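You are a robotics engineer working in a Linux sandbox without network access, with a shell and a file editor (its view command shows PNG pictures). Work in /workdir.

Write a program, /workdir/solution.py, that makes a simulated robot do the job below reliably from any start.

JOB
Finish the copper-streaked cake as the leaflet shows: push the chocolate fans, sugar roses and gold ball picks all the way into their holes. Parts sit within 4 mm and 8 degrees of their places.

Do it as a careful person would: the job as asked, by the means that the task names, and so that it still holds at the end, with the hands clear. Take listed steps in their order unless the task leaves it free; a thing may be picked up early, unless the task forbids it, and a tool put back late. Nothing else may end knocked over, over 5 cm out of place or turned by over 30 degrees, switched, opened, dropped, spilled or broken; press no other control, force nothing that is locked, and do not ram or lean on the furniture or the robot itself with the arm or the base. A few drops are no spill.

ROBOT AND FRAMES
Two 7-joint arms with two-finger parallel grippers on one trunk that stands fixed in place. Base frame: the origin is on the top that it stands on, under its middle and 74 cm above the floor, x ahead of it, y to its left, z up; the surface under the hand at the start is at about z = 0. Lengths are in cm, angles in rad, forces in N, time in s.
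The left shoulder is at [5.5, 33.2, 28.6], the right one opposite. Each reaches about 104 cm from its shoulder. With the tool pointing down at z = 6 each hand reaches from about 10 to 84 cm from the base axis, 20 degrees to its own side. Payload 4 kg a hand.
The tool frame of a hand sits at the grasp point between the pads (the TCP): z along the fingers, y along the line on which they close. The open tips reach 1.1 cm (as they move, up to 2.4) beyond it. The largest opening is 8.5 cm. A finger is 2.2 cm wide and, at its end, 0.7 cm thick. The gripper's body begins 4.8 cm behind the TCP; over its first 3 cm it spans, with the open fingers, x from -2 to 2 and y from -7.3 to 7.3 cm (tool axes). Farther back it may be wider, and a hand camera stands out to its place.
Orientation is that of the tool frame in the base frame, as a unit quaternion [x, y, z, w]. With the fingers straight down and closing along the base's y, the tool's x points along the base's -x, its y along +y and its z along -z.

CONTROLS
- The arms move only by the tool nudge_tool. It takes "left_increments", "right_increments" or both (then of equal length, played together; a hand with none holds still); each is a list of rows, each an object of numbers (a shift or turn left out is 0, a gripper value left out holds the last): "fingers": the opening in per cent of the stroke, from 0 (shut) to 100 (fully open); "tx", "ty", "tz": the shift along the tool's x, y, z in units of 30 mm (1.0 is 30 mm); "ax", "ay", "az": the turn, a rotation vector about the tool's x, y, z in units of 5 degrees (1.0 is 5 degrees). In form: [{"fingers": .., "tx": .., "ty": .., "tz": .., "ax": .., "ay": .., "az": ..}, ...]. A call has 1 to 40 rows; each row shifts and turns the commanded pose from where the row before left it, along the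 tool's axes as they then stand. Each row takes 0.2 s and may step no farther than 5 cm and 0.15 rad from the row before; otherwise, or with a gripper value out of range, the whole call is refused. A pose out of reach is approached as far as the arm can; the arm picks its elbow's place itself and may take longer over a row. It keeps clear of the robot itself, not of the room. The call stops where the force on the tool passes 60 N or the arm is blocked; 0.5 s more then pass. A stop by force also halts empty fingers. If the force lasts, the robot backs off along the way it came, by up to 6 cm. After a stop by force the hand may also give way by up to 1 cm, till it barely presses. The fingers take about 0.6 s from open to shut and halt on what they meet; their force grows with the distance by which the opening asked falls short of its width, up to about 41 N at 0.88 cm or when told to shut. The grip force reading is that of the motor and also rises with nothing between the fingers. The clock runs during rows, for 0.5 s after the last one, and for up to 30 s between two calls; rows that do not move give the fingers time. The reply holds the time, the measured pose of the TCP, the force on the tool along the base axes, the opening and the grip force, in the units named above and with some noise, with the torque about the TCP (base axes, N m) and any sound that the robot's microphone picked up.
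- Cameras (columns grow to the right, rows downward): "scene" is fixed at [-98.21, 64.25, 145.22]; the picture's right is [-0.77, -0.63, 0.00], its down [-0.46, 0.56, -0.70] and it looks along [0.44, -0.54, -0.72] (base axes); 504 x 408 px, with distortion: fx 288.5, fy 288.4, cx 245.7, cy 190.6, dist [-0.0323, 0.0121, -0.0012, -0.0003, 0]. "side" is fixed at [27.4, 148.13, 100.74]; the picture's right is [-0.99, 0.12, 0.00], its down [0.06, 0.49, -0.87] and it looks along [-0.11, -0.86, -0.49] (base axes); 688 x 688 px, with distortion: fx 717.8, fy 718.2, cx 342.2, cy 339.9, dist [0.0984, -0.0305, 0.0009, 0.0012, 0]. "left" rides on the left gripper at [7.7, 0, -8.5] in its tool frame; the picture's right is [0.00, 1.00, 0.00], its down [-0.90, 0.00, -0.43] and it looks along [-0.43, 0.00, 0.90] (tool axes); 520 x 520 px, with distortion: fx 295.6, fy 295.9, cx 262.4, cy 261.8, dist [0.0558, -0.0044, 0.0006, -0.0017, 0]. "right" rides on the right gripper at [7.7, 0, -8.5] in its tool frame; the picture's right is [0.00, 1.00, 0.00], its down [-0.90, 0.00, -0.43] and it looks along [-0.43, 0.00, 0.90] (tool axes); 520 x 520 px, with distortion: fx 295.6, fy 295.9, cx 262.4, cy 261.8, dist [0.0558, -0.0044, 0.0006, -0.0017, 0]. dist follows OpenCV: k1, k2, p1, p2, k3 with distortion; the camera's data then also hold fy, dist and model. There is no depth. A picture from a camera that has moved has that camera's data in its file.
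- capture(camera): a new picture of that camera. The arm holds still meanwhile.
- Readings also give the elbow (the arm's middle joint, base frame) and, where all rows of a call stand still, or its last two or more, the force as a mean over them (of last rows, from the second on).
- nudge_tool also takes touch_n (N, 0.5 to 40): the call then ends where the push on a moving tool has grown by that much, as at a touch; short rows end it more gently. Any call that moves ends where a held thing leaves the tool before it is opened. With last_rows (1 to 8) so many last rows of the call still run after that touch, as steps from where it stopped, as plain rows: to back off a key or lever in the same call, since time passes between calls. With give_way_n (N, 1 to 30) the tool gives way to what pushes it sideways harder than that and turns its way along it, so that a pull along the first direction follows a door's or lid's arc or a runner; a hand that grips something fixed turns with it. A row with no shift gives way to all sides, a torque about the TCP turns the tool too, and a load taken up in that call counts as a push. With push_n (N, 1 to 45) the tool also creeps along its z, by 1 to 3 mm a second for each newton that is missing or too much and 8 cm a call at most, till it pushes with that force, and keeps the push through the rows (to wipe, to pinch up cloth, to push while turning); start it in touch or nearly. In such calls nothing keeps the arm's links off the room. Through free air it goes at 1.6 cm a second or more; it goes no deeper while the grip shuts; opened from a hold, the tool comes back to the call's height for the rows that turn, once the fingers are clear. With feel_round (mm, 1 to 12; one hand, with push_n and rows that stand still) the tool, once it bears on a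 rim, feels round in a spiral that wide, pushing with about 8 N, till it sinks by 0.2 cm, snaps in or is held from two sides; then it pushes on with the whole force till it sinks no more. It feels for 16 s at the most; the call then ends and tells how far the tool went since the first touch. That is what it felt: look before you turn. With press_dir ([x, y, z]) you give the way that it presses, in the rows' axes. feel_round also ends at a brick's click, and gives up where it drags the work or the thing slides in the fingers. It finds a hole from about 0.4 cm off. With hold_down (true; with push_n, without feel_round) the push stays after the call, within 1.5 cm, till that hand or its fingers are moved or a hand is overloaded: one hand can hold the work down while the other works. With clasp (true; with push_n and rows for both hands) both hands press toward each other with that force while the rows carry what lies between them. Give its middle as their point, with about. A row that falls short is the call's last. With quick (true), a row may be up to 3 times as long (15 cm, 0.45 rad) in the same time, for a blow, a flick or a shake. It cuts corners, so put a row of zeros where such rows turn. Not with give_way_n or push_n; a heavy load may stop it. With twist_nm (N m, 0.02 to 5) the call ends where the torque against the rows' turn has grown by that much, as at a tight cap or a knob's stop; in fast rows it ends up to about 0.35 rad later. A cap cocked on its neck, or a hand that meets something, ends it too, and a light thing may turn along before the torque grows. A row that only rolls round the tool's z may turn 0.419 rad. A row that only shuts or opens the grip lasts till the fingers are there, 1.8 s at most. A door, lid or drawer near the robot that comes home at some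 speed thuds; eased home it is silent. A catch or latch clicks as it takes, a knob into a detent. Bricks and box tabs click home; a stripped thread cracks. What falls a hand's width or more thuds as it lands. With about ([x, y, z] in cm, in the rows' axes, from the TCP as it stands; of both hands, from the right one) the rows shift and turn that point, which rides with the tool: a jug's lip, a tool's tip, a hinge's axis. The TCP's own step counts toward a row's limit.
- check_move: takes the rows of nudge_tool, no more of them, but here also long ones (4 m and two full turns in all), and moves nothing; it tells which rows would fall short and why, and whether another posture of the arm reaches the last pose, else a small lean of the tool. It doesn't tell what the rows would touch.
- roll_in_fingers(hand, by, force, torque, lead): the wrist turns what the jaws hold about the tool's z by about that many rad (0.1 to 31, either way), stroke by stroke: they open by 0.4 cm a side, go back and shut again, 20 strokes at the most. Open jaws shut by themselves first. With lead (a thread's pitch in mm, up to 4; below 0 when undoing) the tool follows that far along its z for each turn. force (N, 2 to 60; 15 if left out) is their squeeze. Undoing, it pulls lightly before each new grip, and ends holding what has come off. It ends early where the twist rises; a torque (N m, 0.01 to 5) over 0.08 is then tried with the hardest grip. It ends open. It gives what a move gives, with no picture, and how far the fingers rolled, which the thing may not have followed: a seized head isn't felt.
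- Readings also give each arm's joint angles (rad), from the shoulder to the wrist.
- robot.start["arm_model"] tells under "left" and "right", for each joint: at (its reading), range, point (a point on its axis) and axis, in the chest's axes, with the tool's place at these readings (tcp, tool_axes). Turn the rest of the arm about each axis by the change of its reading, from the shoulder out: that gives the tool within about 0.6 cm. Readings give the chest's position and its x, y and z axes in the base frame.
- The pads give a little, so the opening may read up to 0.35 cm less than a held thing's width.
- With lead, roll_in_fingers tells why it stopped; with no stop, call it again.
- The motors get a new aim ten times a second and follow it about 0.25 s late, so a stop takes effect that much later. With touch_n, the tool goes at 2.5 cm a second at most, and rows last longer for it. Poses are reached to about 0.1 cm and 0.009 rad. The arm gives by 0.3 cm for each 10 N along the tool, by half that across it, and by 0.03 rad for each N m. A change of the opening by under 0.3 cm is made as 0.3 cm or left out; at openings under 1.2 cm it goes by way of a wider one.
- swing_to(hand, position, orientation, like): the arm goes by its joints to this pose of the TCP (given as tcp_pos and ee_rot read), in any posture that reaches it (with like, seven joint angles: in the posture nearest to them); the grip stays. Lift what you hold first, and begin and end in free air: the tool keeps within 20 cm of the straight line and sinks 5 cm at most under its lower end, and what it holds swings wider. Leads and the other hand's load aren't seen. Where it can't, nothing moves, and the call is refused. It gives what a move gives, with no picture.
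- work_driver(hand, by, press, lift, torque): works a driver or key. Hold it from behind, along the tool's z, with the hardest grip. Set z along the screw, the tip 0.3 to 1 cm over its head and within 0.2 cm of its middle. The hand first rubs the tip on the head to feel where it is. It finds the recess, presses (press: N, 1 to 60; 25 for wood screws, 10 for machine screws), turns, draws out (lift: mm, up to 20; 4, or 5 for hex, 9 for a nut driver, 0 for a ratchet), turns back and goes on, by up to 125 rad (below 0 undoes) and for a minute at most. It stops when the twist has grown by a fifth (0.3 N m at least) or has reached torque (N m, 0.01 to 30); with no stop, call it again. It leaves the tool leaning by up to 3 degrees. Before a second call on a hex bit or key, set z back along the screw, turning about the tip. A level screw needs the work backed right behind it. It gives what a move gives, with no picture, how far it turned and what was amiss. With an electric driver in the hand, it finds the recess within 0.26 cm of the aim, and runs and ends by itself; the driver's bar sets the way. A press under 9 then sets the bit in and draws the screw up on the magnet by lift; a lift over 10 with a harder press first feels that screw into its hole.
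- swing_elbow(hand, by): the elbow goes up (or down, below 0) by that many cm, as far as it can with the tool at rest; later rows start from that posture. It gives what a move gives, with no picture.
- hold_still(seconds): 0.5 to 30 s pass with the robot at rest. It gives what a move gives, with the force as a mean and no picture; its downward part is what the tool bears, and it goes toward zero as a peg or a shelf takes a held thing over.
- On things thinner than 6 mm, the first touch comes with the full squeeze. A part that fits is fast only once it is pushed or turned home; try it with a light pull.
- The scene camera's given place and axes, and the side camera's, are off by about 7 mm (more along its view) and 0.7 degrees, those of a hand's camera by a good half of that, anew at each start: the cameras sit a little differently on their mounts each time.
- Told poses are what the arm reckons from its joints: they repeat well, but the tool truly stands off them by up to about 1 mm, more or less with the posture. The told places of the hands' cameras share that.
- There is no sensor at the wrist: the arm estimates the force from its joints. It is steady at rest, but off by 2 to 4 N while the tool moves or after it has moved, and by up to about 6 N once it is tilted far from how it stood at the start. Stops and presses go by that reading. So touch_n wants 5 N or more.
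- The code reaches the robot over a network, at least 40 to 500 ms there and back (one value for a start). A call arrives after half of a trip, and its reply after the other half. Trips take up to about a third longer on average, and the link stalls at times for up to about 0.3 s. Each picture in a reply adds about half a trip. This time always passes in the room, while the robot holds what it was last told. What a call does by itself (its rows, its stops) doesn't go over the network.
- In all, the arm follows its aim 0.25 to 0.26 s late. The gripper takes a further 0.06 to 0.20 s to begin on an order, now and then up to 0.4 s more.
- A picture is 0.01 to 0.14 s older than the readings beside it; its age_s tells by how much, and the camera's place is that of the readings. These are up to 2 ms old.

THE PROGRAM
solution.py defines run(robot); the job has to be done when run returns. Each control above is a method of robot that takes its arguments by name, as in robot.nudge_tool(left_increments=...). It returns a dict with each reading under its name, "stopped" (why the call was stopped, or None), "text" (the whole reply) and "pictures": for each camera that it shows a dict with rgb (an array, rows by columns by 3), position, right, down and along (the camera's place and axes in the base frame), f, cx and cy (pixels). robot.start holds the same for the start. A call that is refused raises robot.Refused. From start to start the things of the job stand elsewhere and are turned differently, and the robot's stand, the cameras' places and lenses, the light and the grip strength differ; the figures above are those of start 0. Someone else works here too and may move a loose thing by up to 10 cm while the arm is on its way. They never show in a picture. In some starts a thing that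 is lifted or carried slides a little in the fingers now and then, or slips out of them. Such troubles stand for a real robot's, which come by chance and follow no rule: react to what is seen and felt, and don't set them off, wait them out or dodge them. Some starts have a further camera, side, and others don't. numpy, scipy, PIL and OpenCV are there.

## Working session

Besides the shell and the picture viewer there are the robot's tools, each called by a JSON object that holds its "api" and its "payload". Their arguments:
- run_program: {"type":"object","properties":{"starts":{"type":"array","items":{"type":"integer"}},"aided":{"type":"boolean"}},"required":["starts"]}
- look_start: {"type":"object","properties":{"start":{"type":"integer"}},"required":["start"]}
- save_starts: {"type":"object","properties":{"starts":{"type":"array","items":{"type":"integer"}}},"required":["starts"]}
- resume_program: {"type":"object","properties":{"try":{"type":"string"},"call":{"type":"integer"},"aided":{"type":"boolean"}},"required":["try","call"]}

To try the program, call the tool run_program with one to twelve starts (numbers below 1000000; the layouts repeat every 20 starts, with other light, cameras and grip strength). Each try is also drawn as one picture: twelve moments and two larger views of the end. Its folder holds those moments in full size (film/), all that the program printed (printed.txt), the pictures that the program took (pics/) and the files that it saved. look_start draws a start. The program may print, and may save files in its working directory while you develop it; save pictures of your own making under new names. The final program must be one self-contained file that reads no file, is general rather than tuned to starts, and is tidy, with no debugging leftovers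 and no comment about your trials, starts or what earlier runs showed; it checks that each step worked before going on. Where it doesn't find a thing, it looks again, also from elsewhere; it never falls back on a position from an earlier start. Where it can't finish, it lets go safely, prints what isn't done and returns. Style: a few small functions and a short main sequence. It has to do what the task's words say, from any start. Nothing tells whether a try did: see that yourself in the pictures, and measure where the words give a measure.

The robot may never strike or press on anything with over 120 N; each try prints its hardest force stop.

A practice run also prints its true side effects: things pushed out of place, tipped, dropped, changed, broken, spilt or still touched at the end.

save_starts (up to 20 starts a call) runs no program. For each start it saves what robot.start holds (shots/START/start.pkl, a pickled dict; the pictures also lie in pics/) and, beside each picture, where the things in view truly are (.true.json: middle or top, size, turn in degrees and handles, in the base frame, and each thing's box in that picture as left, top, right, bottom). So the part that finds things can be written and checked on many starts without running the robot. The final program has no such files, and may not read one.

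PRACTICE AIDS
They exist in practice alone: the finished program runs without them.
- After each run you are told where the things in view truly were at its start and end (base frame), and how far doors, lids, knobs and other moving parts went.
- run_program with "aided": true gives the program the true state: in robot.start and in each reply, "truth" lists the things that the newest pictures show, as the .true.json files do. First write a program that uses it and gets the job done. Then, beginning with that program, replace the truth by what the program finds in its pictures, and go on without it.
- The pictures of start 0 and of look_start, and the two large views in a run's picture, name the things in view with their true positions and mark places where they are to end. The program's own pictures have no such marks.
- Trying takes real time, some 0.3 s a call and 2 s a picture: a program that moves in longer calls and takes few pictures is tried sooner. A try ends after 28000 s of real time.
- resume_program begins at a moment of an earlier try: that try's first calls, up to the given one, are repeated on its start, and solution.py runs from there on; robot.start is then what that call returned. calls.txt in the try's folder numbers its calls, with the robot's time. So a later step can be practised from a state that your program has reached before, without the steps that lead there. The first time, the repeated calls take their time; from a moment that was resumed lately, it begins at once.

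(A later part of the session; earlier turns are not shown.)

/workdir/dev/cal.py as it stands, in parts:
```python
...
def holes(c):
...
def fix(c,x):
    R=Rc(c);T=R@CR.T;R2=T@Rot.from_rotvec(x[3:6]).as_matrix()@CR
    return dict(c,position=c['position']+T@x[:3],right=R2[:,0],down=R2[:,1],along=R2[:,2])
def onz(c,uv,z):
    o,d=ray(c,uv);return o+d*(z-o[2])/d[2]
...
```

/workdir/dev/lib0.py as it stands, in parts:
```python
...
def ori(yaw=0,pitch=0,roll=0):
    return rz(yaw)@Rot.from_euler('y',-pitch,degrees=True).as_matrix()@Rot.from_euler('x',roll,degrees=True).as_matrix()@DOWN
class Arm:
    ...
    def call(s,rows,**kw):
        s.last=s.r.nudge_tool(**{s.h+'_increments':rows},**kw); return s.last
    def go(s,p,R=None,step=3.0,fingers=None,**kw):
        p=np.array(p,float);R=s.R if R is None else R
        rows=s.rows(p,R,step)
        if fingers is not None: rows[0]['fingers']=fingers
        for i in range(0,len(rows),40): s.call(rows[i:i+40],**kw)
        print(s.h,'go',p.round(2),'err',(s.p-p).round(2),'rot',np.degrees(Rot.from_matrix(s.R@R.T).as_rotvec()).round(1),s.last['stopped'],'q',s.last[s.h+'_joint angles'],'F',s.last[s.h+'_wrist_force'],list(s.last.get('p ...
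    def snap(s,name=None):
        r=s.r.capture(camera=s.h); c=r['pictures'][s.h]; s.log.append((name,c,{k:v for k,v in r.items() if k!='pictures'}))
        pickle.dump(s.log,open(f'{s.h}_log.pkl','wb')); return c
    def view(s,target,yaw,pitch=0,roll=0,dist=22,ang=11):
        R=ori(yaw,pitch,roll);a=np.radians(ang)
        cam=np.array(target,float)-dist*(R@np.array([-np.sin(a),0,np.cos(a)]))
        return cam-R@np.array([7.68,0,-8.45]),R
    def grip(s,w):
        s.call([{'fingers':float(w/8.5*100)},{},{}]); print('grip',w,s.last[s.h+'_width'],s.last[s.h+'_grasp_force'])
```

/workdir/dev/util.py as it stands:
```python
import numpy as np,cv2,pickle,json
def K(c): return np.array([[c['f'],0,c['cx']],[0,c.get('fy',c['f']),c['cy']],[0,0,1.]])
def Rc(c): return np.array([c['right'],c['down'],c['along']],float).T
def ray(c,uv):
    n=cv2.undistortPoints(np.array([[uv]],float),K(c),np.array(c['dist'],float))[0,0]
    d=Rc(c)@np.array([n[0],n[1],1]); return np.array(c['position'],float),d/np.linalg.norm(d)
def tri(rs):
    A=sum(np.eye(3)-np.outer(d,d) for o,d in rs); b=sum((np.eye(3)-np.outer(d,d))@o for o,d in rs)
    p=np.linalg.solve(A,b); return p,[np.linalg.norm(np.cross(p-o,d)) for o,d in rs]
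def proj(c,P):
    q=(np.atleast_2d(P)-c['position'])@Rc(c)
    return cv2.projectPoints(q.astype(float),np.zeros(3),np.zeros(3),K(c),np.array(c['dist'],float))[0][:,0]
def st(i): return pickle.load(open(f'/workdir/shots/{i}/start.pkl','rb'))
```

```bash
cd /workdir && cat dev/lib0.py > solution.py; cat >> solution.py <<'E'
def run(robot):
    R=Arm(robot,'right');L=Arm(robot,'left')
    C=[29.2,30,16.5]
    R.go([30,-25,28],ori(0,0))
    L.go([24,58,30],ori(-90,0))
    L.go([28,50,29],ori(-150,0))
    for i,(y,p,r,d) in enumerate([(-180,0,0,20),(-90,0,0,20),(-90,25,0,20),(-180,0,25,20),(-180,30,0,20),(-180,0,-25,20),(-270,25,0,20),(-270,0,0,20),(-180,-10,0,20),(-180,0,0,15)]):
        L.go(*L.view(C,y,p,r,d)); L.snap('cal')
    L.go([27,33,22],ori(-180,0)); L.snap('cal')
    for k in range(3):
        L.call([{},{}]);print('still',L.p)
    for k in range(3):
        L.go([27,33,22],ori(-180,0))
    L.go([27,33,28],ori(-180,0))
    L.go([27,5,28],ori(-180,0))
    L.go(*L.view([21,2.5,5],-180,0,0,22)); L.snap('fans')
    L.go(*L.view([24,7,5],-180,45,0,20)); L.snap('fans')
    L.go([29,5,16],ori(-180,0))
    L.go([24,0,14],ori(-90,0)); L.snap('fans')
    L.go([30,-2,20],ori(-180,0))
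    # gripper seen by the right camera
    R.go([30,-30,25],ori(-30,0))
    L.go([34,8,20],ori(-270,0))
    for w in (8.5,4.0,2.6,0):
        L.grip(w)
        if w==8.5: R.go(*R.view([34,8,24],90-360,-55,0,24)) if 0 else R.go(*R.view([34,8,23],50,60,0,30))
        R.snap('grip%s'%w);L.snap('grip%s'%w)
        pickle.dump((L.p,L.R),open('lp.pkl','wb'))
    R.go([30,-25,28],ori(0,0))
    L.go([34,8,28],ori(-180,0))
    L.go([30,50,28],ori(-180,0))
    L.grip(8.5)
    L.go(*L.view([21,58,5],-180,10,0,20)); L.snap('balls')
    L.go(*L.view([24,58,5],-180,50,0,16)); L.snap('balls')
    L.go([36,52,20],ori(-130,20))
    L.grip(0)
    def rim(th,z):
        a=np.radians(th);Rm=ori(th-180,20)
        return np.array([29.2+12.3*np.cos(a),30+12.3*np.sin(a),z])-2.4*Rm[:,2],Rm
    L.go(*rim(85,8));L.snap('rim')
    L.go(*rim(85,5.2));L.snap('rim')
    L.go(*rim(85,3.9),step=0.2,touch_n=6);print(L.last['text']);L.snap('rim')
    rows=[];p0,R0=rim(85,4.2)
    for th in np.arange(80,-5,-5):
        p1,R1=rim(th,4.2);rows+=L.rows(p1,R1,p0=p0,R0=R0);p0,R0=p1,R1
    L.call(rows,push_n=10);print(L.last['text']);L.snap('rim')
    L.go(*rim(0,12));L.go(L.p+[3,0,14]);L.grip(8.5)
    L.go(*L.view(C,-180,20,0,20));L.snap('turned')
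    L.go([30,50,28],ori(-180,0))
    L.go(*L.view([29,40,10],-90,50,0,17));L.snap('side')
    L.go(*L.view([33,39,10],-115,60,0,15));L.snap('side')
    L.go(*L.view([25,39,10],-65,40,0,18));L.snap('side')
E
```

```text
(no output)
```

{"api": "run_program", "payload": {"starts": [0]}}

```text
start 0: the program ran to its end; ended at 156 s after 86 calls; force stops 0; side effects: none; picture: runs/005_start0/film.png
truly, at the start (base frame, cm): copper-streaked cake middle [29.2, 30.0, 10.4], turned -90.0 degrees; copper chocolate fan middle [24.1, 7.0, 5.3], turned -90.0 degrees; copper chocolate fan middle [24.1, -2.0, 5.3], turned -90.0 degrees; large gold ball pick middle [23.9, 65.1, 4.3], turned -90.0 degrees; large gold ball pick middle [24.0, 58.1, 4.3], turned -90.0 degrees; white sugar rose middle [18.4, 9.5, 3.9], turned -90.0 degrees; pink sugar rose middle [18.6, 2.6, 3.9], turned -90.0 degrees; pink sugar rose middle [18.6, -4.4, 3.9], turned -90.0 degrees; small gold ball pick middle [23.9, 51.0, 3.7], turned -90.0 degrees; small gold ball pick middle [18.5, 49.1, 3.7], turned -90.0 degrees; small gold ball pick middle [18.5, 54.9, 3.7], turned -90.0 degrees; small gold ball pick middle [18.5, 60.7, 3.7], turned -90.0 degrees; small gold ball pick middle [18.5, 66.5, 3.7], turned -90.0 degrees; cake topper leaflet middle [60.0, -5.4, 13.3], turned -89.0 degrees; low turntable platter middle [29.2, 30.0, 3.7], turned to -0.0 degrees (shut 0.0, open 360.0); cake topper board middle [31.7, 30.0, 1.7], turned -90.0 degrees
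truly, at the end (base frame, cm): copper-streaked cake middle [29.2, 30.0, 10.4], turned -175.0 degrees; copper chocolate fan middle [24.1, 7.0, 5.3], turned -90.0 degrees; copper chocolate fan middle [24.1, -2.0, 5.3], turned -90.0 degrees; large gold ball pick middle [24.0, 65.1, 4.3], turned -90.0 degrees; large gold ball pick middle [24.0, 58.1, 4.3], turned -90.0 degrees; white sugar rose middle [18.4, 9.5, 3.9], turned -90.0 degrees; pink sugar rose middle [18.6, 2.6, 3.9], turned -90.0 degrees; pink sugar rose middle [18.6, -4.4, 3.9], turned -90.0 degrees; small gold ball pick middle [23.9, 51.0, 3.7], turned -90.0 degrees; small gold ball pick middle [18.5, 49.1, 3.7], turned -90.0 degrees; small gold ball pick middle [18.5, 54.9, 3.7], turned -90.0 degrees; small gold ball pick middle [18.5, 60.7, 3.7], turned -90.0 degrees; small gold ball pick middle [18.5, 66.5, 3.7], turned -90.0 degrees; low turntable platter middle [29.2, 30.0, 3.7], turned to -84.8 degrees (shut 0.0, open 360.0); cake topper board middle [31.7, 30.0, 1.7], turned -90.0 degrees; cake topper leaflet middle [60.0, -5.4, 13.3], turned -89.0 degrees
truly, parts that move: low turntable platter turns from 0 (shut) to 360 (open) degrees: -0 at the start, -84.8 to 0.1 on the way, -84.8 at the end
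right_ee_rot: [-0.001, 1.0, 0.001, -0.001]
right_wrist_force: [1.4, 0.9, -0.4]
right_torque: [-0.13, 0.17, -0.14]
right_width: 8.51
right_grasp_force: 0.1
right_joint angles: [0.661, -0.103, 0.312, 2.046, 0.031, 1.194, 2.78]
right_elbow: [3.1, -36.01, 70.49]
left joints allow a turn about the tool's z of: [5.585, -3.665]
chest position: [-0.0, -0.0, 28.58]
chest axes: [[1.0, 0.0, 0.0], [0.0, 1.0, 0.0], [0.0, 0.0, 1.0]]
stopped in row 7 (left hand): the force on the tool changed by as much as was asked; the commanded pose now lies on the row's line, as far along as the tool got
time: 132.1
left_tcp_pos: [42.38, 29.91, 6.66]
left_ee_rot: [0.985, -0.001, -0.173, -0.001]
left_wrist_force: [0.0, -1.7, 12.0]
left_torque: [0.4, -0.08, -0.02]
left_width: 0.0
left_grasp_force: 31.0
left_joint angles: [-0.145, 0.745, -0.323, 1.751, 0.202, 1.031, -0.267]
left_elbow: [34.01, 37.69, 59.59]
right_tcp_pos: [30.16, -24.95, 27.94]
right_ee_rot: [-0.001, 1.0, 0.001, -0.001]
right_wrist_force: [1.3, 0.8, -0.4]
right_torque: [-0.11, 0.16, -0.13]
right_width: 8.51
right_grasp_force: 0.0
right_joint angles: [0.661, -0.103, 0.312, 2.046, 0.031, 1.194, 2.78]
right_elbow: [3.1, -36.01, 70.49]
left joints allow a turn about the tool's z of: [4.189, -4.189]
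chest position: [-0.0, -0.0, 28.58]
chest axes: [[1.0, 0.0, 0.0002], [0.0, 1.0, 0.0001], [-0.0002, -0.0001, 1.0]]
left go [42.32 30.   14.26] err [-0.18  0.   -0.43] rot [ 0.  -0.1 -0. ] None q [-0.166, 0.616, -0.346, 1.7, 0.154, 1.208, -0.236] F [1.1, -2.0, 0.7] [] t 134.2
left go [45.14 30.   27.83] err [ 0.03 -0.05 -0.05] rot [0. 0. 0.] None q [-0.154, 0.515, -0.351, 1.361, 0.106, 1.637, -0.195] F [0.7, -2.6, -1.3] [] t 136.2
grip 8.5 8.48 0.0
left go [29.39 30.   28.33] err [-0.01 -0.02  0.  ] rot [ 0.  -0.1 -0. ] None q [-0.236, 0.147, -0.367, 1.855, 0.005, 1.494, -0.138] F [0.5, -2.5, 1.5] [] t 140.5
left go [30. 50. 28.] err [ 0.11 -0.08 -0.05] rot [-0.1 -0.2 -0. ] None q [-0.628, 0.005, -0.009, 1.948, -0.003, 1.185, 0.621] F [-0.1, -1.2, 0.8] [] t 144.2
left go [29.   43.46 18.69] err [-0.1   0.04  0.06] rot [ 0.1  0.1 -0. ] None q [-0.845, 0.571, 0.194, 1.948, -0.492, 1.473, -0.248] F [2.1, 2.5, 1.6] [] t 148.9
left go [34.28 41.74 17.31] err [0.02 0.07 0.  ] rot [0.  0.2 0. ] None q [-0.667, 0.838, 0.054, 1.6, -0.396, 1.712, -0.251] F [1.4, 2.5, 1.0] [] t 151.4
left go [23.87 41.42 19.79] err [-0.02 -0.05 -0.02] rot [ 0.2 -0.3  0.1] None q [-0.932, 0.246, 0.363, 2.307, -0.55, 1.237, -0.344] F [1.4, 0.5, 1.3] [] t 154.7
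```

```bash
cd /workdir && grep -E "^(left go|still|grip|right go)" runs/005_start0/printed.txt | cut -c1-170 | sed -n 13,42p; python3 dev/cal.py runs/005_start0/left_log.pkl; cat > dev/mont.py <<'E'
import pickle,cv2,numpy as np,sys
def mont(ims,cols,f=1.0,out='/tmp/a.png'):
    ims=[cv2.resize(i[:,:,::-1].copy(),None,fx=f,fy=f,interpolation=cv2.INTER_CUBIC) for i in ims]
    while len(ims)%cols: ims.append(np.zeros_like(ims[0]))
    cv2.imwrite(out,np.vstack([np.hstack(ims[i:i+cols]) for i in range(0,len(ims),cols)]))
E
cd runs/005_start0; python3 -c "
import sys;sys.path.insert(0,'/workdir/dev')
from mont import *
L=pickle.load(open('left_log.pkl','rb'));R=pickle.load(open('right_log.pkl','rb'))
mont([c['rgb'] for n,c,r in L if n in('fans','balls','rim','turned','side')][:16],4,0.9)
mont([c['rgb'][::-1,::-1] for n,c,r in R]+[c['rgb'] for n,c,r in L if n.startswith('grip')],4,0.9,'/tmp/b.png')
"
```

```text
left go [24.38 30.   22.77] err [-0.02 -0.09  0.02] rot [-0.2  0.2  0.1] None q [-0.552, -0.227, -0.546, 2.292, -0.14, 1.052, 0.086] F [-0.5, -1.0, 1.4] [] t 42.3
left go [27. 33. 22.] err [ 0.01  0.02 -0.05] rot [-0.1 -0.2 -0. ] None q [-0.585, -0.131, -0.499, 2.269, -0.077, 0.984, 0.131] F [-0.7, -0.7, 0.7] [] t 44.3
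still [26.96 32.98 21.95]
still [26.96 32.98 21.96]
still [26.96 32.98 21.96]
left go [27. 33. 22.] err [0.   0.01 0.03] rot [ 0.1  0.3 -0.3] None q [-0.583, -0.124, -0.504, 2.264, -0.07, 0.993, 0.129] F [-0.9, -1.1, 0.5] [] t 50.1
left go [27. 33. 22.] err [0.02 0.02 0.05] rot [-0.3 -0.1  0.1] None q [-0.586, -0.131, -0.494, 2.267, -0.08, 0.99, 0.138] F [0.4, -1.2, 0.8] [] t 51.3
left go [27. 33. 22.] err [ 0.02  0.04 -0.08] rot [0.1 0.2 0.1] None q [-0.583, -0.124, -0.504, 2.265, -0.07, 0.988, 0.119] F [1.8, -1.2, 0.6] [] t 52.4
left go [27. 33. 28.] err [-0.05 -0.06  0.04] rot [ 0.2 -0.5 -0. ] None q [-0.578, -0.229, -0.44, 2.119, -0.101, 1.225, 0.182] F [-1.2, -0.9, 0.9] [] t 54.0
left go [27.  5. 28.] err [-0.07 -0.04  0.03] rot [0.2 0.2 0.1] None q [0.089, 0.279, -1.049, 1.775, 0.251, 1.241, -1.206] F [0.6, -1.6, 1.4] [] t 57.1
left go [17.52  2.5  18.15] err [-0.09  0.05  0.04] rot [-0.1 -0.  -0.3] None q [0.452, 0.356, -0.958, 2.054, 0.37, 0.911, -1.607] F [-0.7, -0.6, 0.3] [] t 59.2
left go [29.18  7.   15.64] err [ 0.05  0.09 -0.03] rot [-0.4  0.4  0.4] None q [0.003, 1.009, -0.967, 1.539, 0.171, 1.468, -0.974] F [0.1, -1.4, 2.2] [] t 62.2
left go [29.  5. 16.] err [-0.04 -0.1  -0.04] rot [ 0.1 -0.3 -0.1] None q [0.225, 0.483, -0.909, 1.981, 0.492, 0.908, -1.389] F [-1.7, -1.3, 0.9] [] t 65.3
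left go [24.  0. 14.] err [ 0.05  0.05 -0.02] rot [0.3 0.  0.1] None q [0.749, 0.428, -0.426, 1.976, 0.248, 0.792, -2.889] F [0.0, -0.7, -0.4] [] t 69.1
left go [30. -2. 20.] err [0.01 0.05 0.01] rot [-0.3 -0.1 -0.1] None q [0.394, 0.52, -0.843, 1.731, 0.433, 1.082, -1.379] F [-1.0, -0.5, -0.3] [] t 73.4
right go [ 30. -30.  25.] err [-0.1   0.07  0.03] rot [-0.2  0.1  0.2] None q [0.38, -0.098, 0.232, 2.145, 0.028, 1.093, 2.459] F [2.1, -0.3, 0.5] [] t 75.4
left go [34.  8. 20.] err [-0.1  -0.03  0.04] rot [-0.3  0.2  0.1] None q [-0.136, 0.677, -1.361, 1.873, 0.71, 1.203, 0.103] F [0.4, -2.4, 1.0] [] t 79.1
grip 8.5 8.51 0.0
right go [22.94 -5.18 35.19] err [ 0.27 -0.77 -0.16] rot [-0.8  2.3 -2.8] None q [0.7, -0.595, -0.337, 2.529, 0.115, 0.188, 2.77] F [1.8, 0.0, -2.3] [] t 84.9
grip 4.0 3.96 0.1
grip 2.6 2.56 0.1
grip 0 0.0 33.2
right go [ 30. -25.  28.] err [ 0.17  0.02 -0.07] rot [ 0.2  0.2 -0.1] None q [0.66, -0.101, 0.316, 2.046, 0.03, 1.196, 2.784] F [1.5, 0.9, -0.3] [] t 99.2
left go [34.  8. 28.] err [0.07 0.02 0.05] rot [0.1 0.  0.5] None q [-0.042, 0.351, -1.03, 1.705, 0.314, 1.267, -1.065] F [-1.1, -0.6, 0.8] [] t 103.0
left go [30. 50. 28.] err [ 0.13  0.   -0.01] rot [0.  0.  0.1] None q [-0.993, 0.019, -0.38, 1.934, 0.007, 1.189, 0.609] F [-1.1, -1.7, 1.1] [] t 107.0
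grip 8.5 8.48 0.1
left go [19.14 58.   16.68] err [-0.03  0.04  0.06] rot [ 0. -0. -0.] None q [-1.21, 0.237, -0.321, 2.138, 0.267, 0.906, 0.714] F [1.3, -2.3, 1.2] [] t 111.5
left go [26.58 58.   13.21] err [ 0.07 -0.09  0.01] rot [0.4 0.1 0.1] None q [-0.653, 0.84, -0.232, 1.623, 0.494, 1.562, 0.185] F [0.7, -3.5, 1.2] [] t 114.2
left go [36. 52. 20.] err [-0.05  0.06  0.06] rot [-0.   0.1 -0.2] None q [-0.756, 0.485, -0.173, 1.656, -0.014, 1.344, -0.276] F [1.5, 0.1, 0.0] [] t 117.8
grip 0 0.0 33.1
n 107 rms 0.19731054155107403 mount [-0.519  0.044  0.666] [ 0.257 -0.033 -0.299] z 16.53605015848003
0 10 [-0.059 -0.163] [0.102 0.054]
1 10 [-0.063  0.074] [0.095 0.157]
2 10 [-0.066 -0.111] [0.156 0.262]
3 10 [0.115 0.137] [0.128 0.075]
4 10 [-0.07   0.093] [0.181 0.22 ]
5 10 [0.181 0.012] [0.08  0.101]
6 10 [ 0.004 -0.111] [0.204 0.228]
7 10 [0.016 0.307] [0.069 0.117]
8 10 [-0.269 -0.218] [0.064 0.065]
9 8 [0.231 0.057] [0.041 0.068]
10 9 [ 0.034 -0.086] [0.151 0.123]
[[21.838 32.557]
 [25.244 24.576]
 [25.438 30.765]
 [25.433 35.757]
 [29.84  23.086]
 [30.433 27.679]
 [30.227 32.268]
 [30.424 36.76 ]
 [35.028 26.685]
 [35.019 33.266]]
```

View /tmp/a.png

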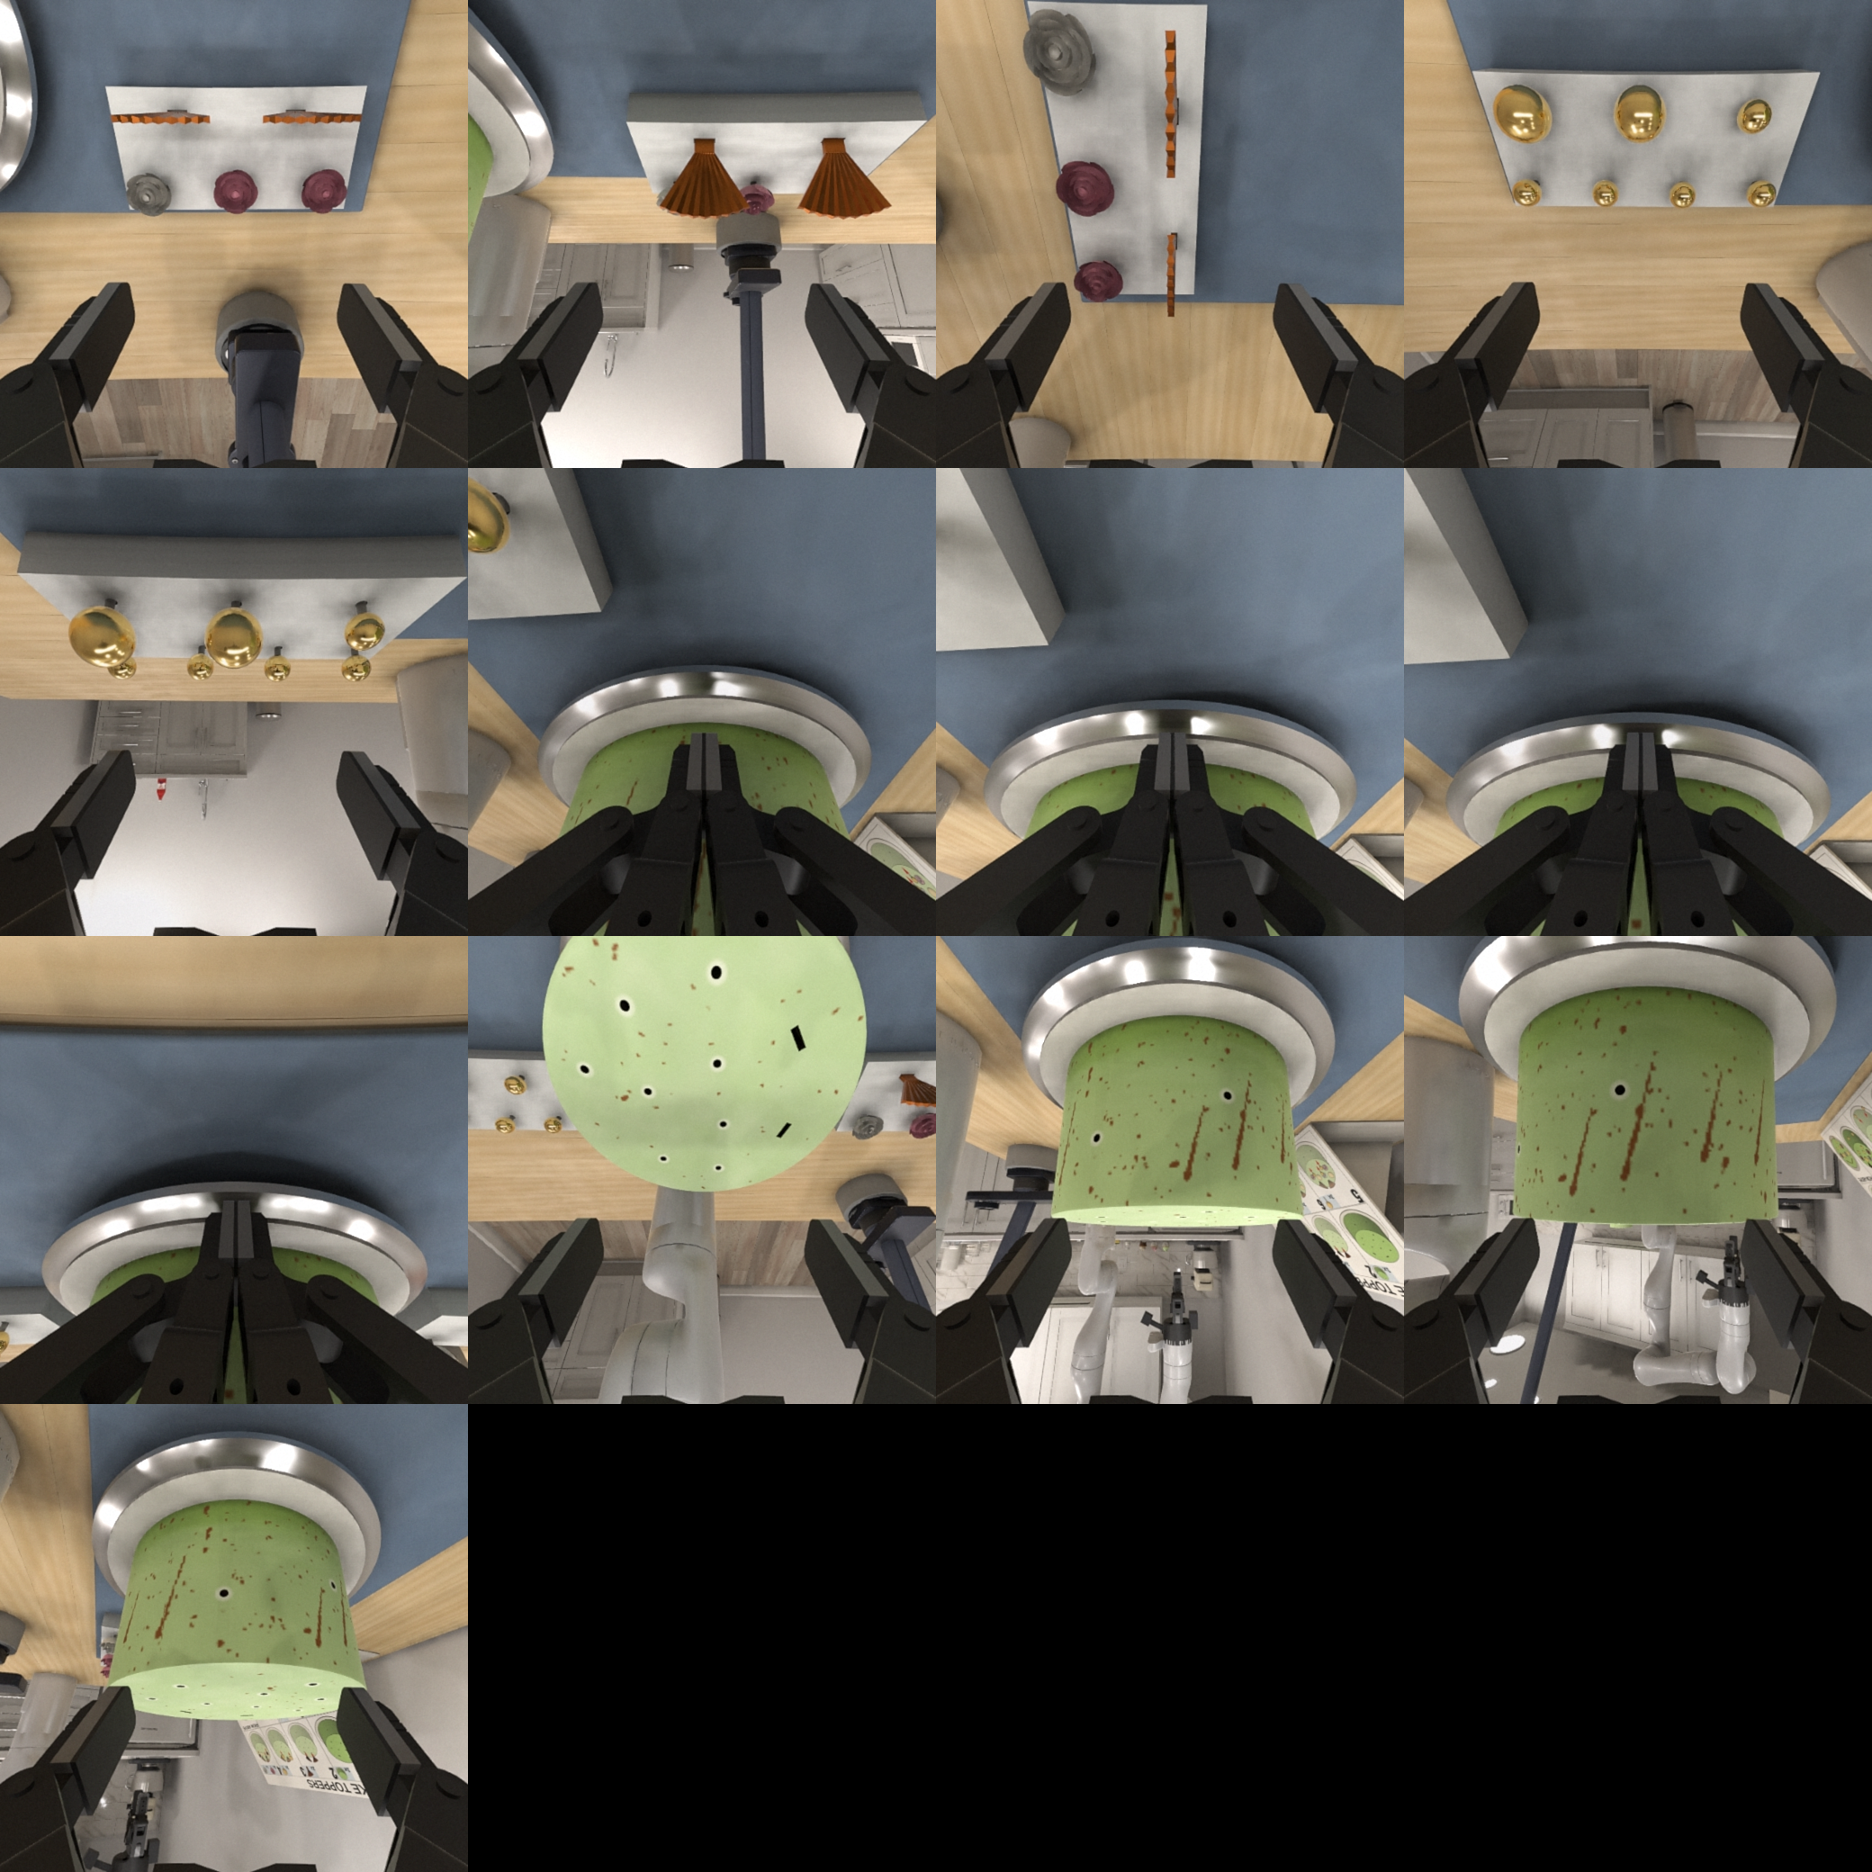

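View /tmp/b.png

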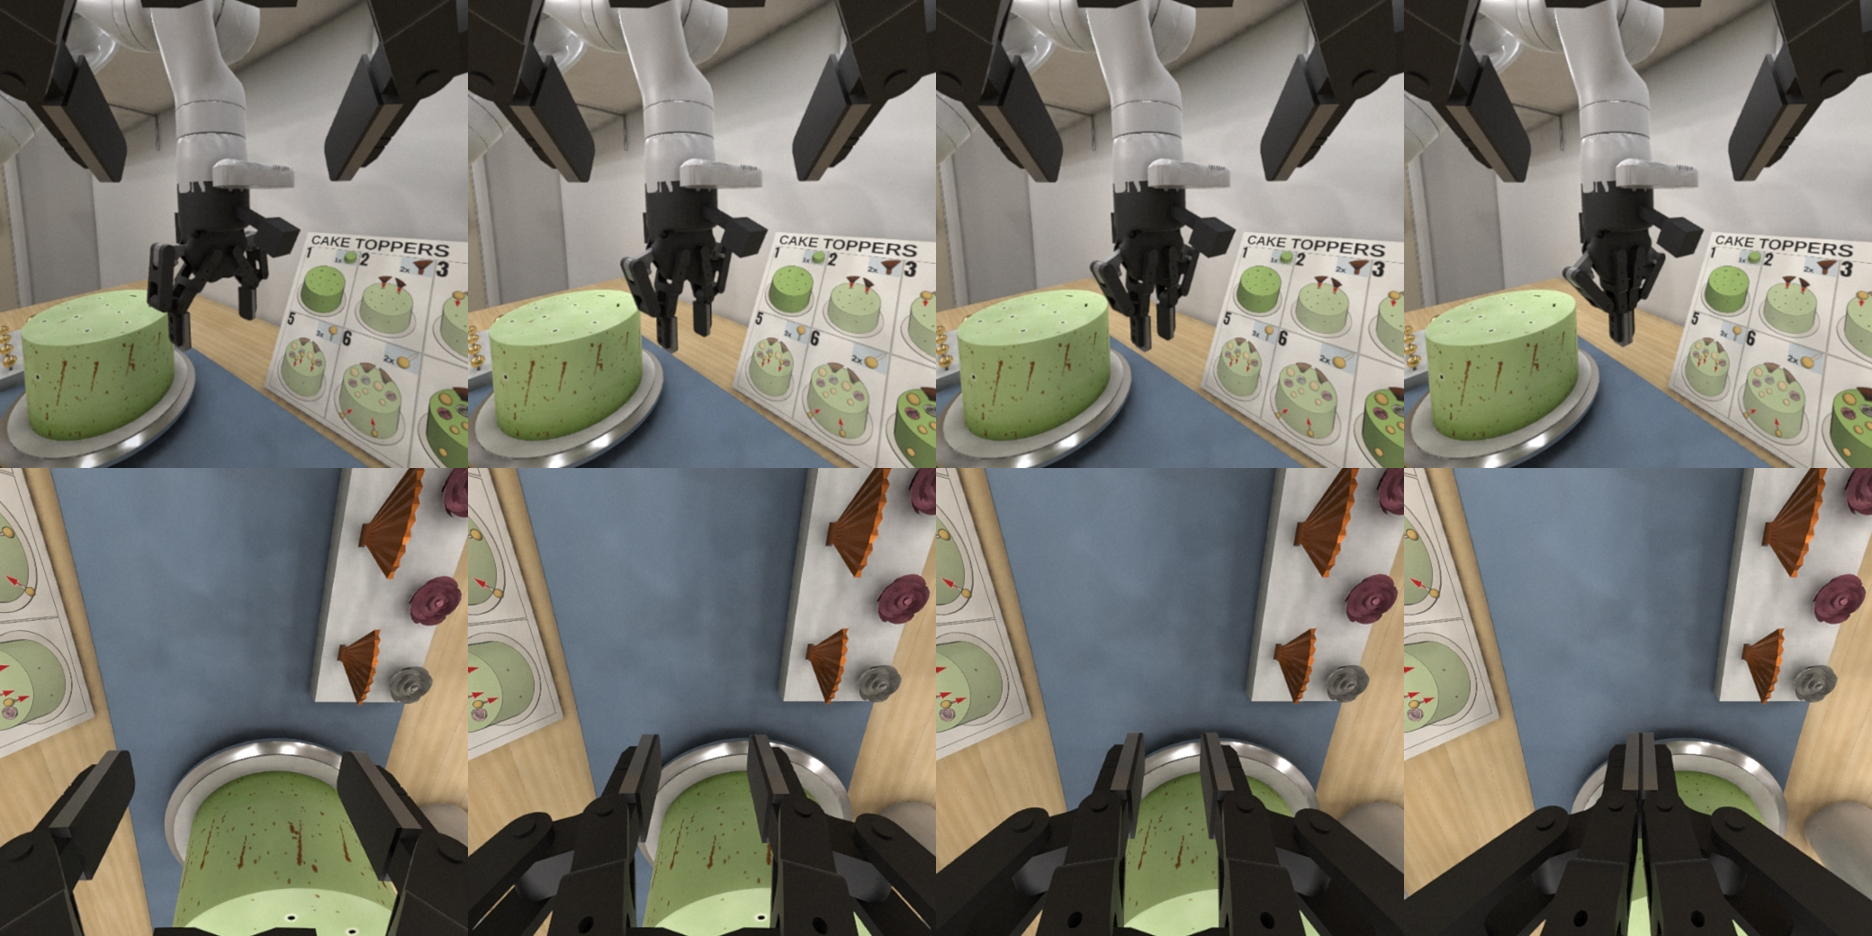

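```bash
cd /workdir && cat > /tmp/t.py <<'E'
import sys; sys.path.insert(0,'/workdir/dev')
from cal import *
L=pickle.load(open('runs/005_start0/left_log.pkl','rb'))
x=np.array([-0.519,0.044,0.666,*np.radians([0.257,-0.033,-0.299])])
G={}
for n,c,r in L: G.setdefault(n,[]).append(fix(c,x))
S=G['side']
for c in S: print(holes(c))
C=np.array([29.22,29.98])
def rep(p):
    d=p[0][:2]-C;print(p,'r',np.hypot(*d),'az',np.degrees(np.arctan2(d[1],d[0]))+84.8)
def near(c,uv):
    h=holes(c);return ray(c,h[np.argmin(np.linalg.norm(h[:,:2]-uv,axis=1)),:2])
rep(tri([near(S[0],(324,177)),near(S[1],(240,171))]))
rep(tri([near(S[0],(178,224)),near(S[2],(249,210))]))
# overlay circles
ims=[]
for c in [S[0],G['rim'][0],S[2]]:
    im=cv2.resize(c['rgb'],None,fx=2,fy=2,interpolation=cv2.INTER_CUBIC)
    for r,z,col in [(10,16.5,(255,0,0)),(10,4.5,(255,0,0)),(12.2,4.5,(0,0,255)),(13.2,4.2,(255,0,255)),(14,4.2,(0,255,255)),(14,3.2,(0,255,0))]:
        a=np.radians(np.arange(0,360,3));uv=proj(c,np.c_[C[0]+r*np.cos(a),C[1]+r*np.sin(a),np.full(len(a),z)])
        for u,v in uv:
            if abs(u)<1e4 and abs(v)<1e4: cv2.circle(im,(int(u*2+1),int(v*2+1)),1,col,-1)
    ims.append(im[:500])
cv2.imwrite('/tmp/a.png',np.vstack(ims)[:,:,::-1])
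# parts
F=G['fans'];B=G['balls']
def crop(c,u0,v0,u1,v1,f=4):
    return cv2.resize(c['rgb'][v0:v1,u0:u1],None,fx=f,fy=f,interpolation=cv2.INTER_CUBIC)
cv2.imwrite('/tmp/b.png',np.vstack([crop(F[1],170,130,500,260),crop(B[1],60,130,390,270)])[:,:,::-1])
for uv in [(263.5,154),(251,154),(276,154),(251,171),(276,171),(214,228),(311,228),(263,243)]:
    o,d=ray(F[1],uv);print(uv,o+d*(24.15-o[0])/d[0])
E
python3 /tmp/t.py
```

```text
[[323.57  176.932  52.354]
 [178.219 224.047  42.377]]
[[239.612 170.736  95.655]]
[[369.784 201.078  13.837]
 [248.455 209.831  58.9  ]]
(array([32.175, 39.717,  9.831]), [np.float64(0.000565654530382188), np.float64(0.0005656545303784283)]) r 10.175130572316743 az 157.91632441581208
(array([24.297, 38.819, 12.23 ]), [np.float64(0.007803638936250516), np.float64(0.00780363893624738)]) r 10.11792977959517 az 203.91615119085063
(263.5, 154) [24.15   6.941  3.221]
(251, 154) [24.15   7.739  3.228]
(276, 154) [24.15   6.142  3.216]
(251, 171) [24.15   7.724  4.5  ]
(276, 171) [24.15   6.158  4.489]
(214, 228) [24.15   9.827  8.436]
(311, 228) [24.15   4.16   8.406]
(263, 243) [24.15   6.969  9.367]
```

View /tmp/a.png

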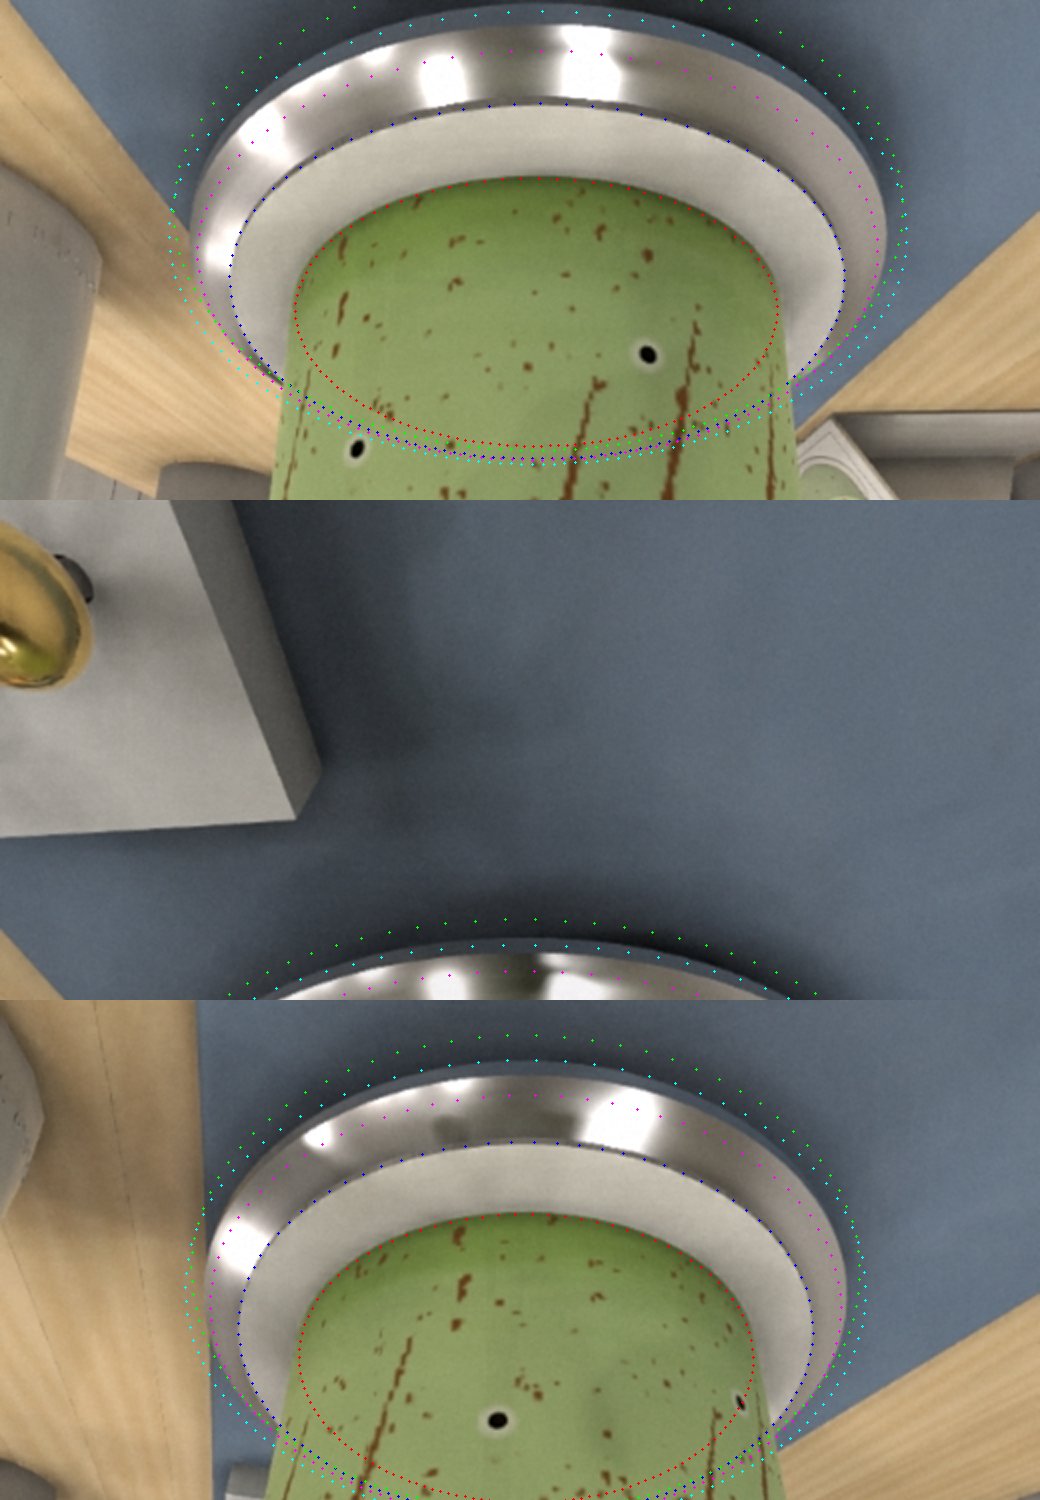

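View /tmp/b.png

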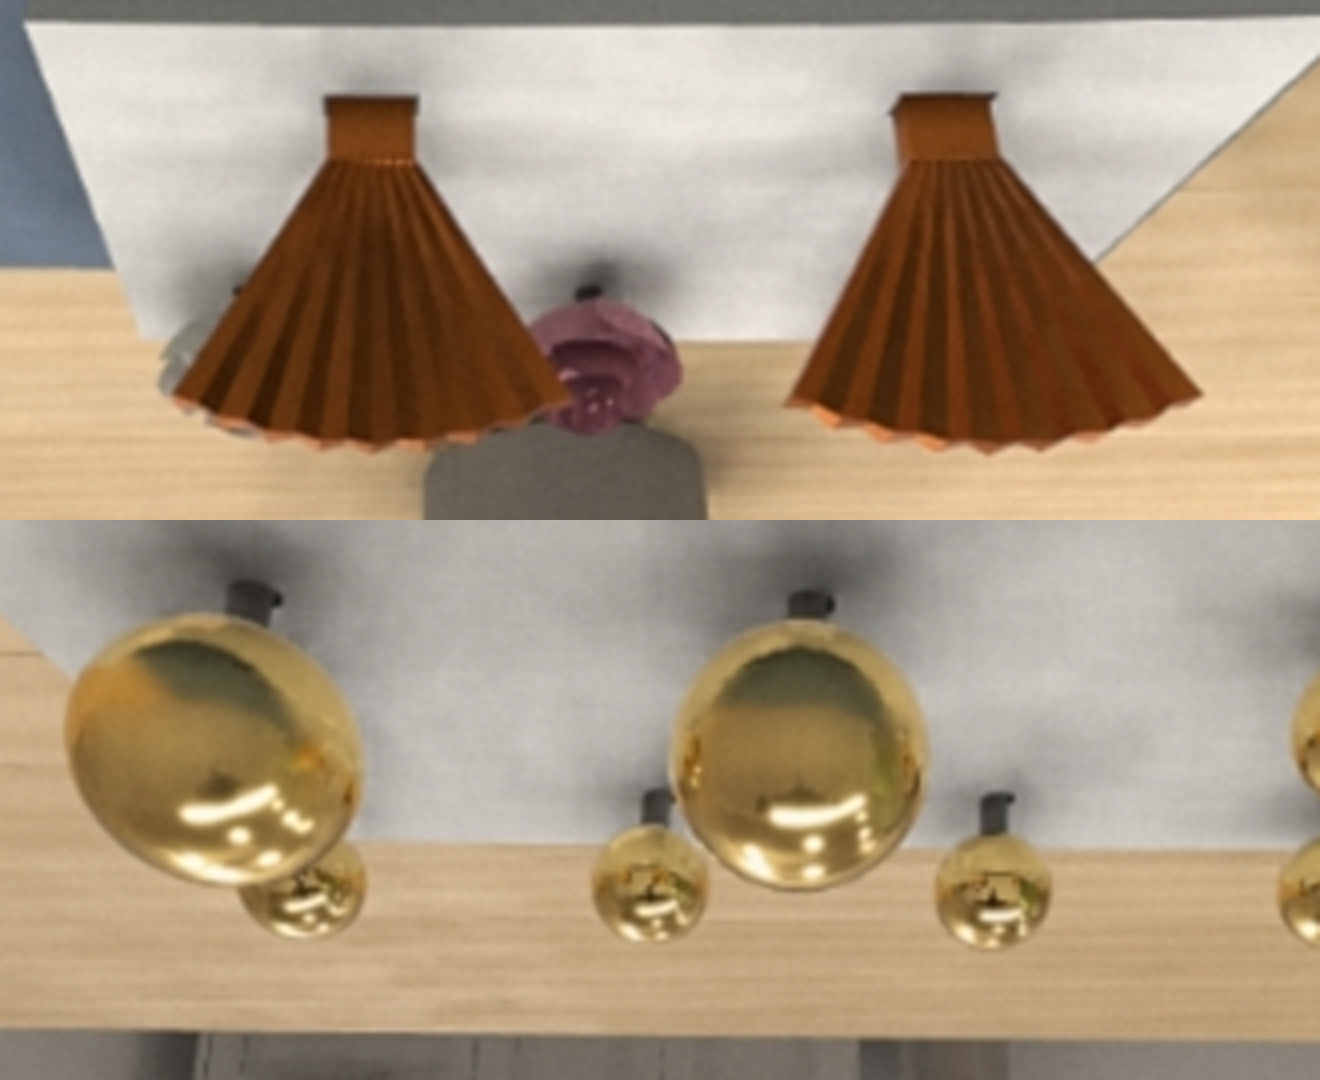

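```bash
cd /workdir && cat dev/lib0.py > solution.py; cat >> solution.py <<'E'
def near(L,p):
    T=[t for t in L.last['truth'] if 'size' in t and 'cake' not in t['name']]
    t=min(T,key=lambda t:np.linalg.norm(np.array(t['centre'])-p));return t['centre'],t['yaw'],t['tilt'],t['foot_top_z']
def job(robot,L,R,src,hole,yaw0,yaw1,w,ztip,clear,stem):
    # ztip: fingertip height at pick; clear: fingertip height over the cake when home
    L.go([src[0],src[1],27],ori(yaw0),fingers=(w+1.6)/8.5*100)
    L.go([*src,ztip+6.4]);L.go([*src,ztip+2.4],step=1);L.snap('pre')
    L.call([{'fingers':0},{}]);print('held',L.last['left_width'],L.last['left_grasp_force'],L.last['left_wrist_force'],near(L,L.p));L.snap('held')
    L.go([*src,ztip+6.4],step=0.7)
    L.go([*src,30]);L.go([*hole,16.5+2.4+clear+stem+2.5],ori(yaw1));L.snap('hover');R.snap('hover');print(near(L,L.p))
    z1=16.5+2.4+clear
    L.go([*hole,z1+stem+0.3],step=1);L.snap('hover2');R.snap('hover2')
    for d in [stem-0.4,stem-1.0,1.0,0.5,0.25,0.1,0,-0.1,-0.2]:
        L.go([*hole,z1+d],step=0.2,touch_n=20)
        print('  d',d,near(L,L.p),[l for l in L.last['text'].split('\n') if not l.startswith(('left','right','time','chest'))])
        if L.last['left_wrist_force'][2]>14:break
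    L.snap('in');R.snap('in')
    L.call([{'fingers':(w+0.8)/8.5*100},{},{}]);print('rel',near(L,L.p),L.last['left_wrist_force'])
    L.go([*hole,28]);L.snap('out');R.snap('out');print(near(L,np.array([*hole,17])))
def run(robot):
    R=Arm(robot,'right');L=Arm(robot,'left')
    R.go([36,-15,28],ori(-90,0))
    L.go([24,58,30],ori(-90,0))
    L.go([24,58,28],ori(-180,0))
    job(robot,L,R,[23.95,58.1],[30.43,36.77],-180,-180,3.2,4.8,0.7,2.6) if 0 else None
    R.go([44,20,16],ori(-45,-60)) if 0 else R.go([37,12,18],ori(-65,-70))
    job(robot,L,R,[23.95,58.1],[30.43,27.68],-180,-180,3.2,4.8,0.7,2.6)
    job(robot,L,R,[23.9,51.0],[21.84,32.56],-180,-180,2.0,4.5,0.4,2.6)
    R.go([40,-15,28],ori(-90,0))
    job(robot,L,R,[18.6,2.6],[25.43,35.76],-180,-180,3.3,4.6,0.6,2.6)
    job(robot,L,R,[24.12,7.0],[35.02,33.27],-270,-270+28,0.4,6.9,2.4,3.1)
E
```

```text
(no output)
```

```bash
cd /workdir && cat > /tmp/t.py <<'E'
import sys; sys.path.insert(0,'/workdir/dev')
from cal import *
L=pickle.load(open('runs/005_start0/left_log.pkl','rb'))
x=np.array([-0.519,0.044,0.666,*np.radians([0.257,-0.033,-0.299])])
for n,c,r in L[:11]:
    c=fix(c,x);g=c['rgb'][...,1].astype(float)
    for u,v,w in holes(c):
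        p=onz(c,(u,v),16.53)
        if p[0]>34 or p[0]<23:
            vv,uu=np.mgrid[int(v)-25:int(v)+26,int(u)-25:int(u)+26]
            if vv.min()<0: continue
            m=g[vv,uu]<0.5*np.median(g[vv,uu]); lab,_=ni.label(m);m=lab==lab[25,25]
            P=np.array([onz(c,(a,b),16.53)[:2] for a,b in zip(uu[m],vv[m])])
            e,V=np.linalg.eigh(np.cov(P.T));print(p[:2].round(2),(np.sqrt(12*e) if p[0]>34 else 4*np.sqrt(e)).round(2),round(np.degrees(np.arctan2(V[1,1],V[0,1]))%180,1),end=' | ')
    print()
E
python3 /tmp/t.py | head -6
```

```text
[35.02 33.26] [0.41 1.41] 118.1 | [35.03 26.69] [0.41 1.4 ] 61.9 | [21.81 32.56] [0.42 0.5 ] 60.0 | 
[35.01 33.29] [0.4  1.39] 118.3 | [21.84 32.56] [0.47 0.49] 74.2 | [35.03 26.71] [0.38 1.38] 62.3 | 
[35.02 33.29] [0.41 1.39] 117.7 | [21.82 32.54] [0.46 0.51] 150.8 | [35.05 26.68] [0.37 1.36] 62.7 | 
[35.02 33.28] [0.42 1.4 ] 118.2 | [35.04 26.71] [0.4  1.38] 62.2 | [21.84 32.56] [0.44 0.47] 29.0 | 
[35.04 33.25] [0.42 1.41] 118.1 | [35.04 26.68] [0.42 1.41] 62.2 | [21.81 32.58] [0.38 0.46] 47.0 | 
[35.02 26.69] [0.41 1.4 ] 62.2 | [35.03 33.27] [0.4  1.41] 117.6 | [21.84 32.58] [0.4  0.45] 121.5 | 
```

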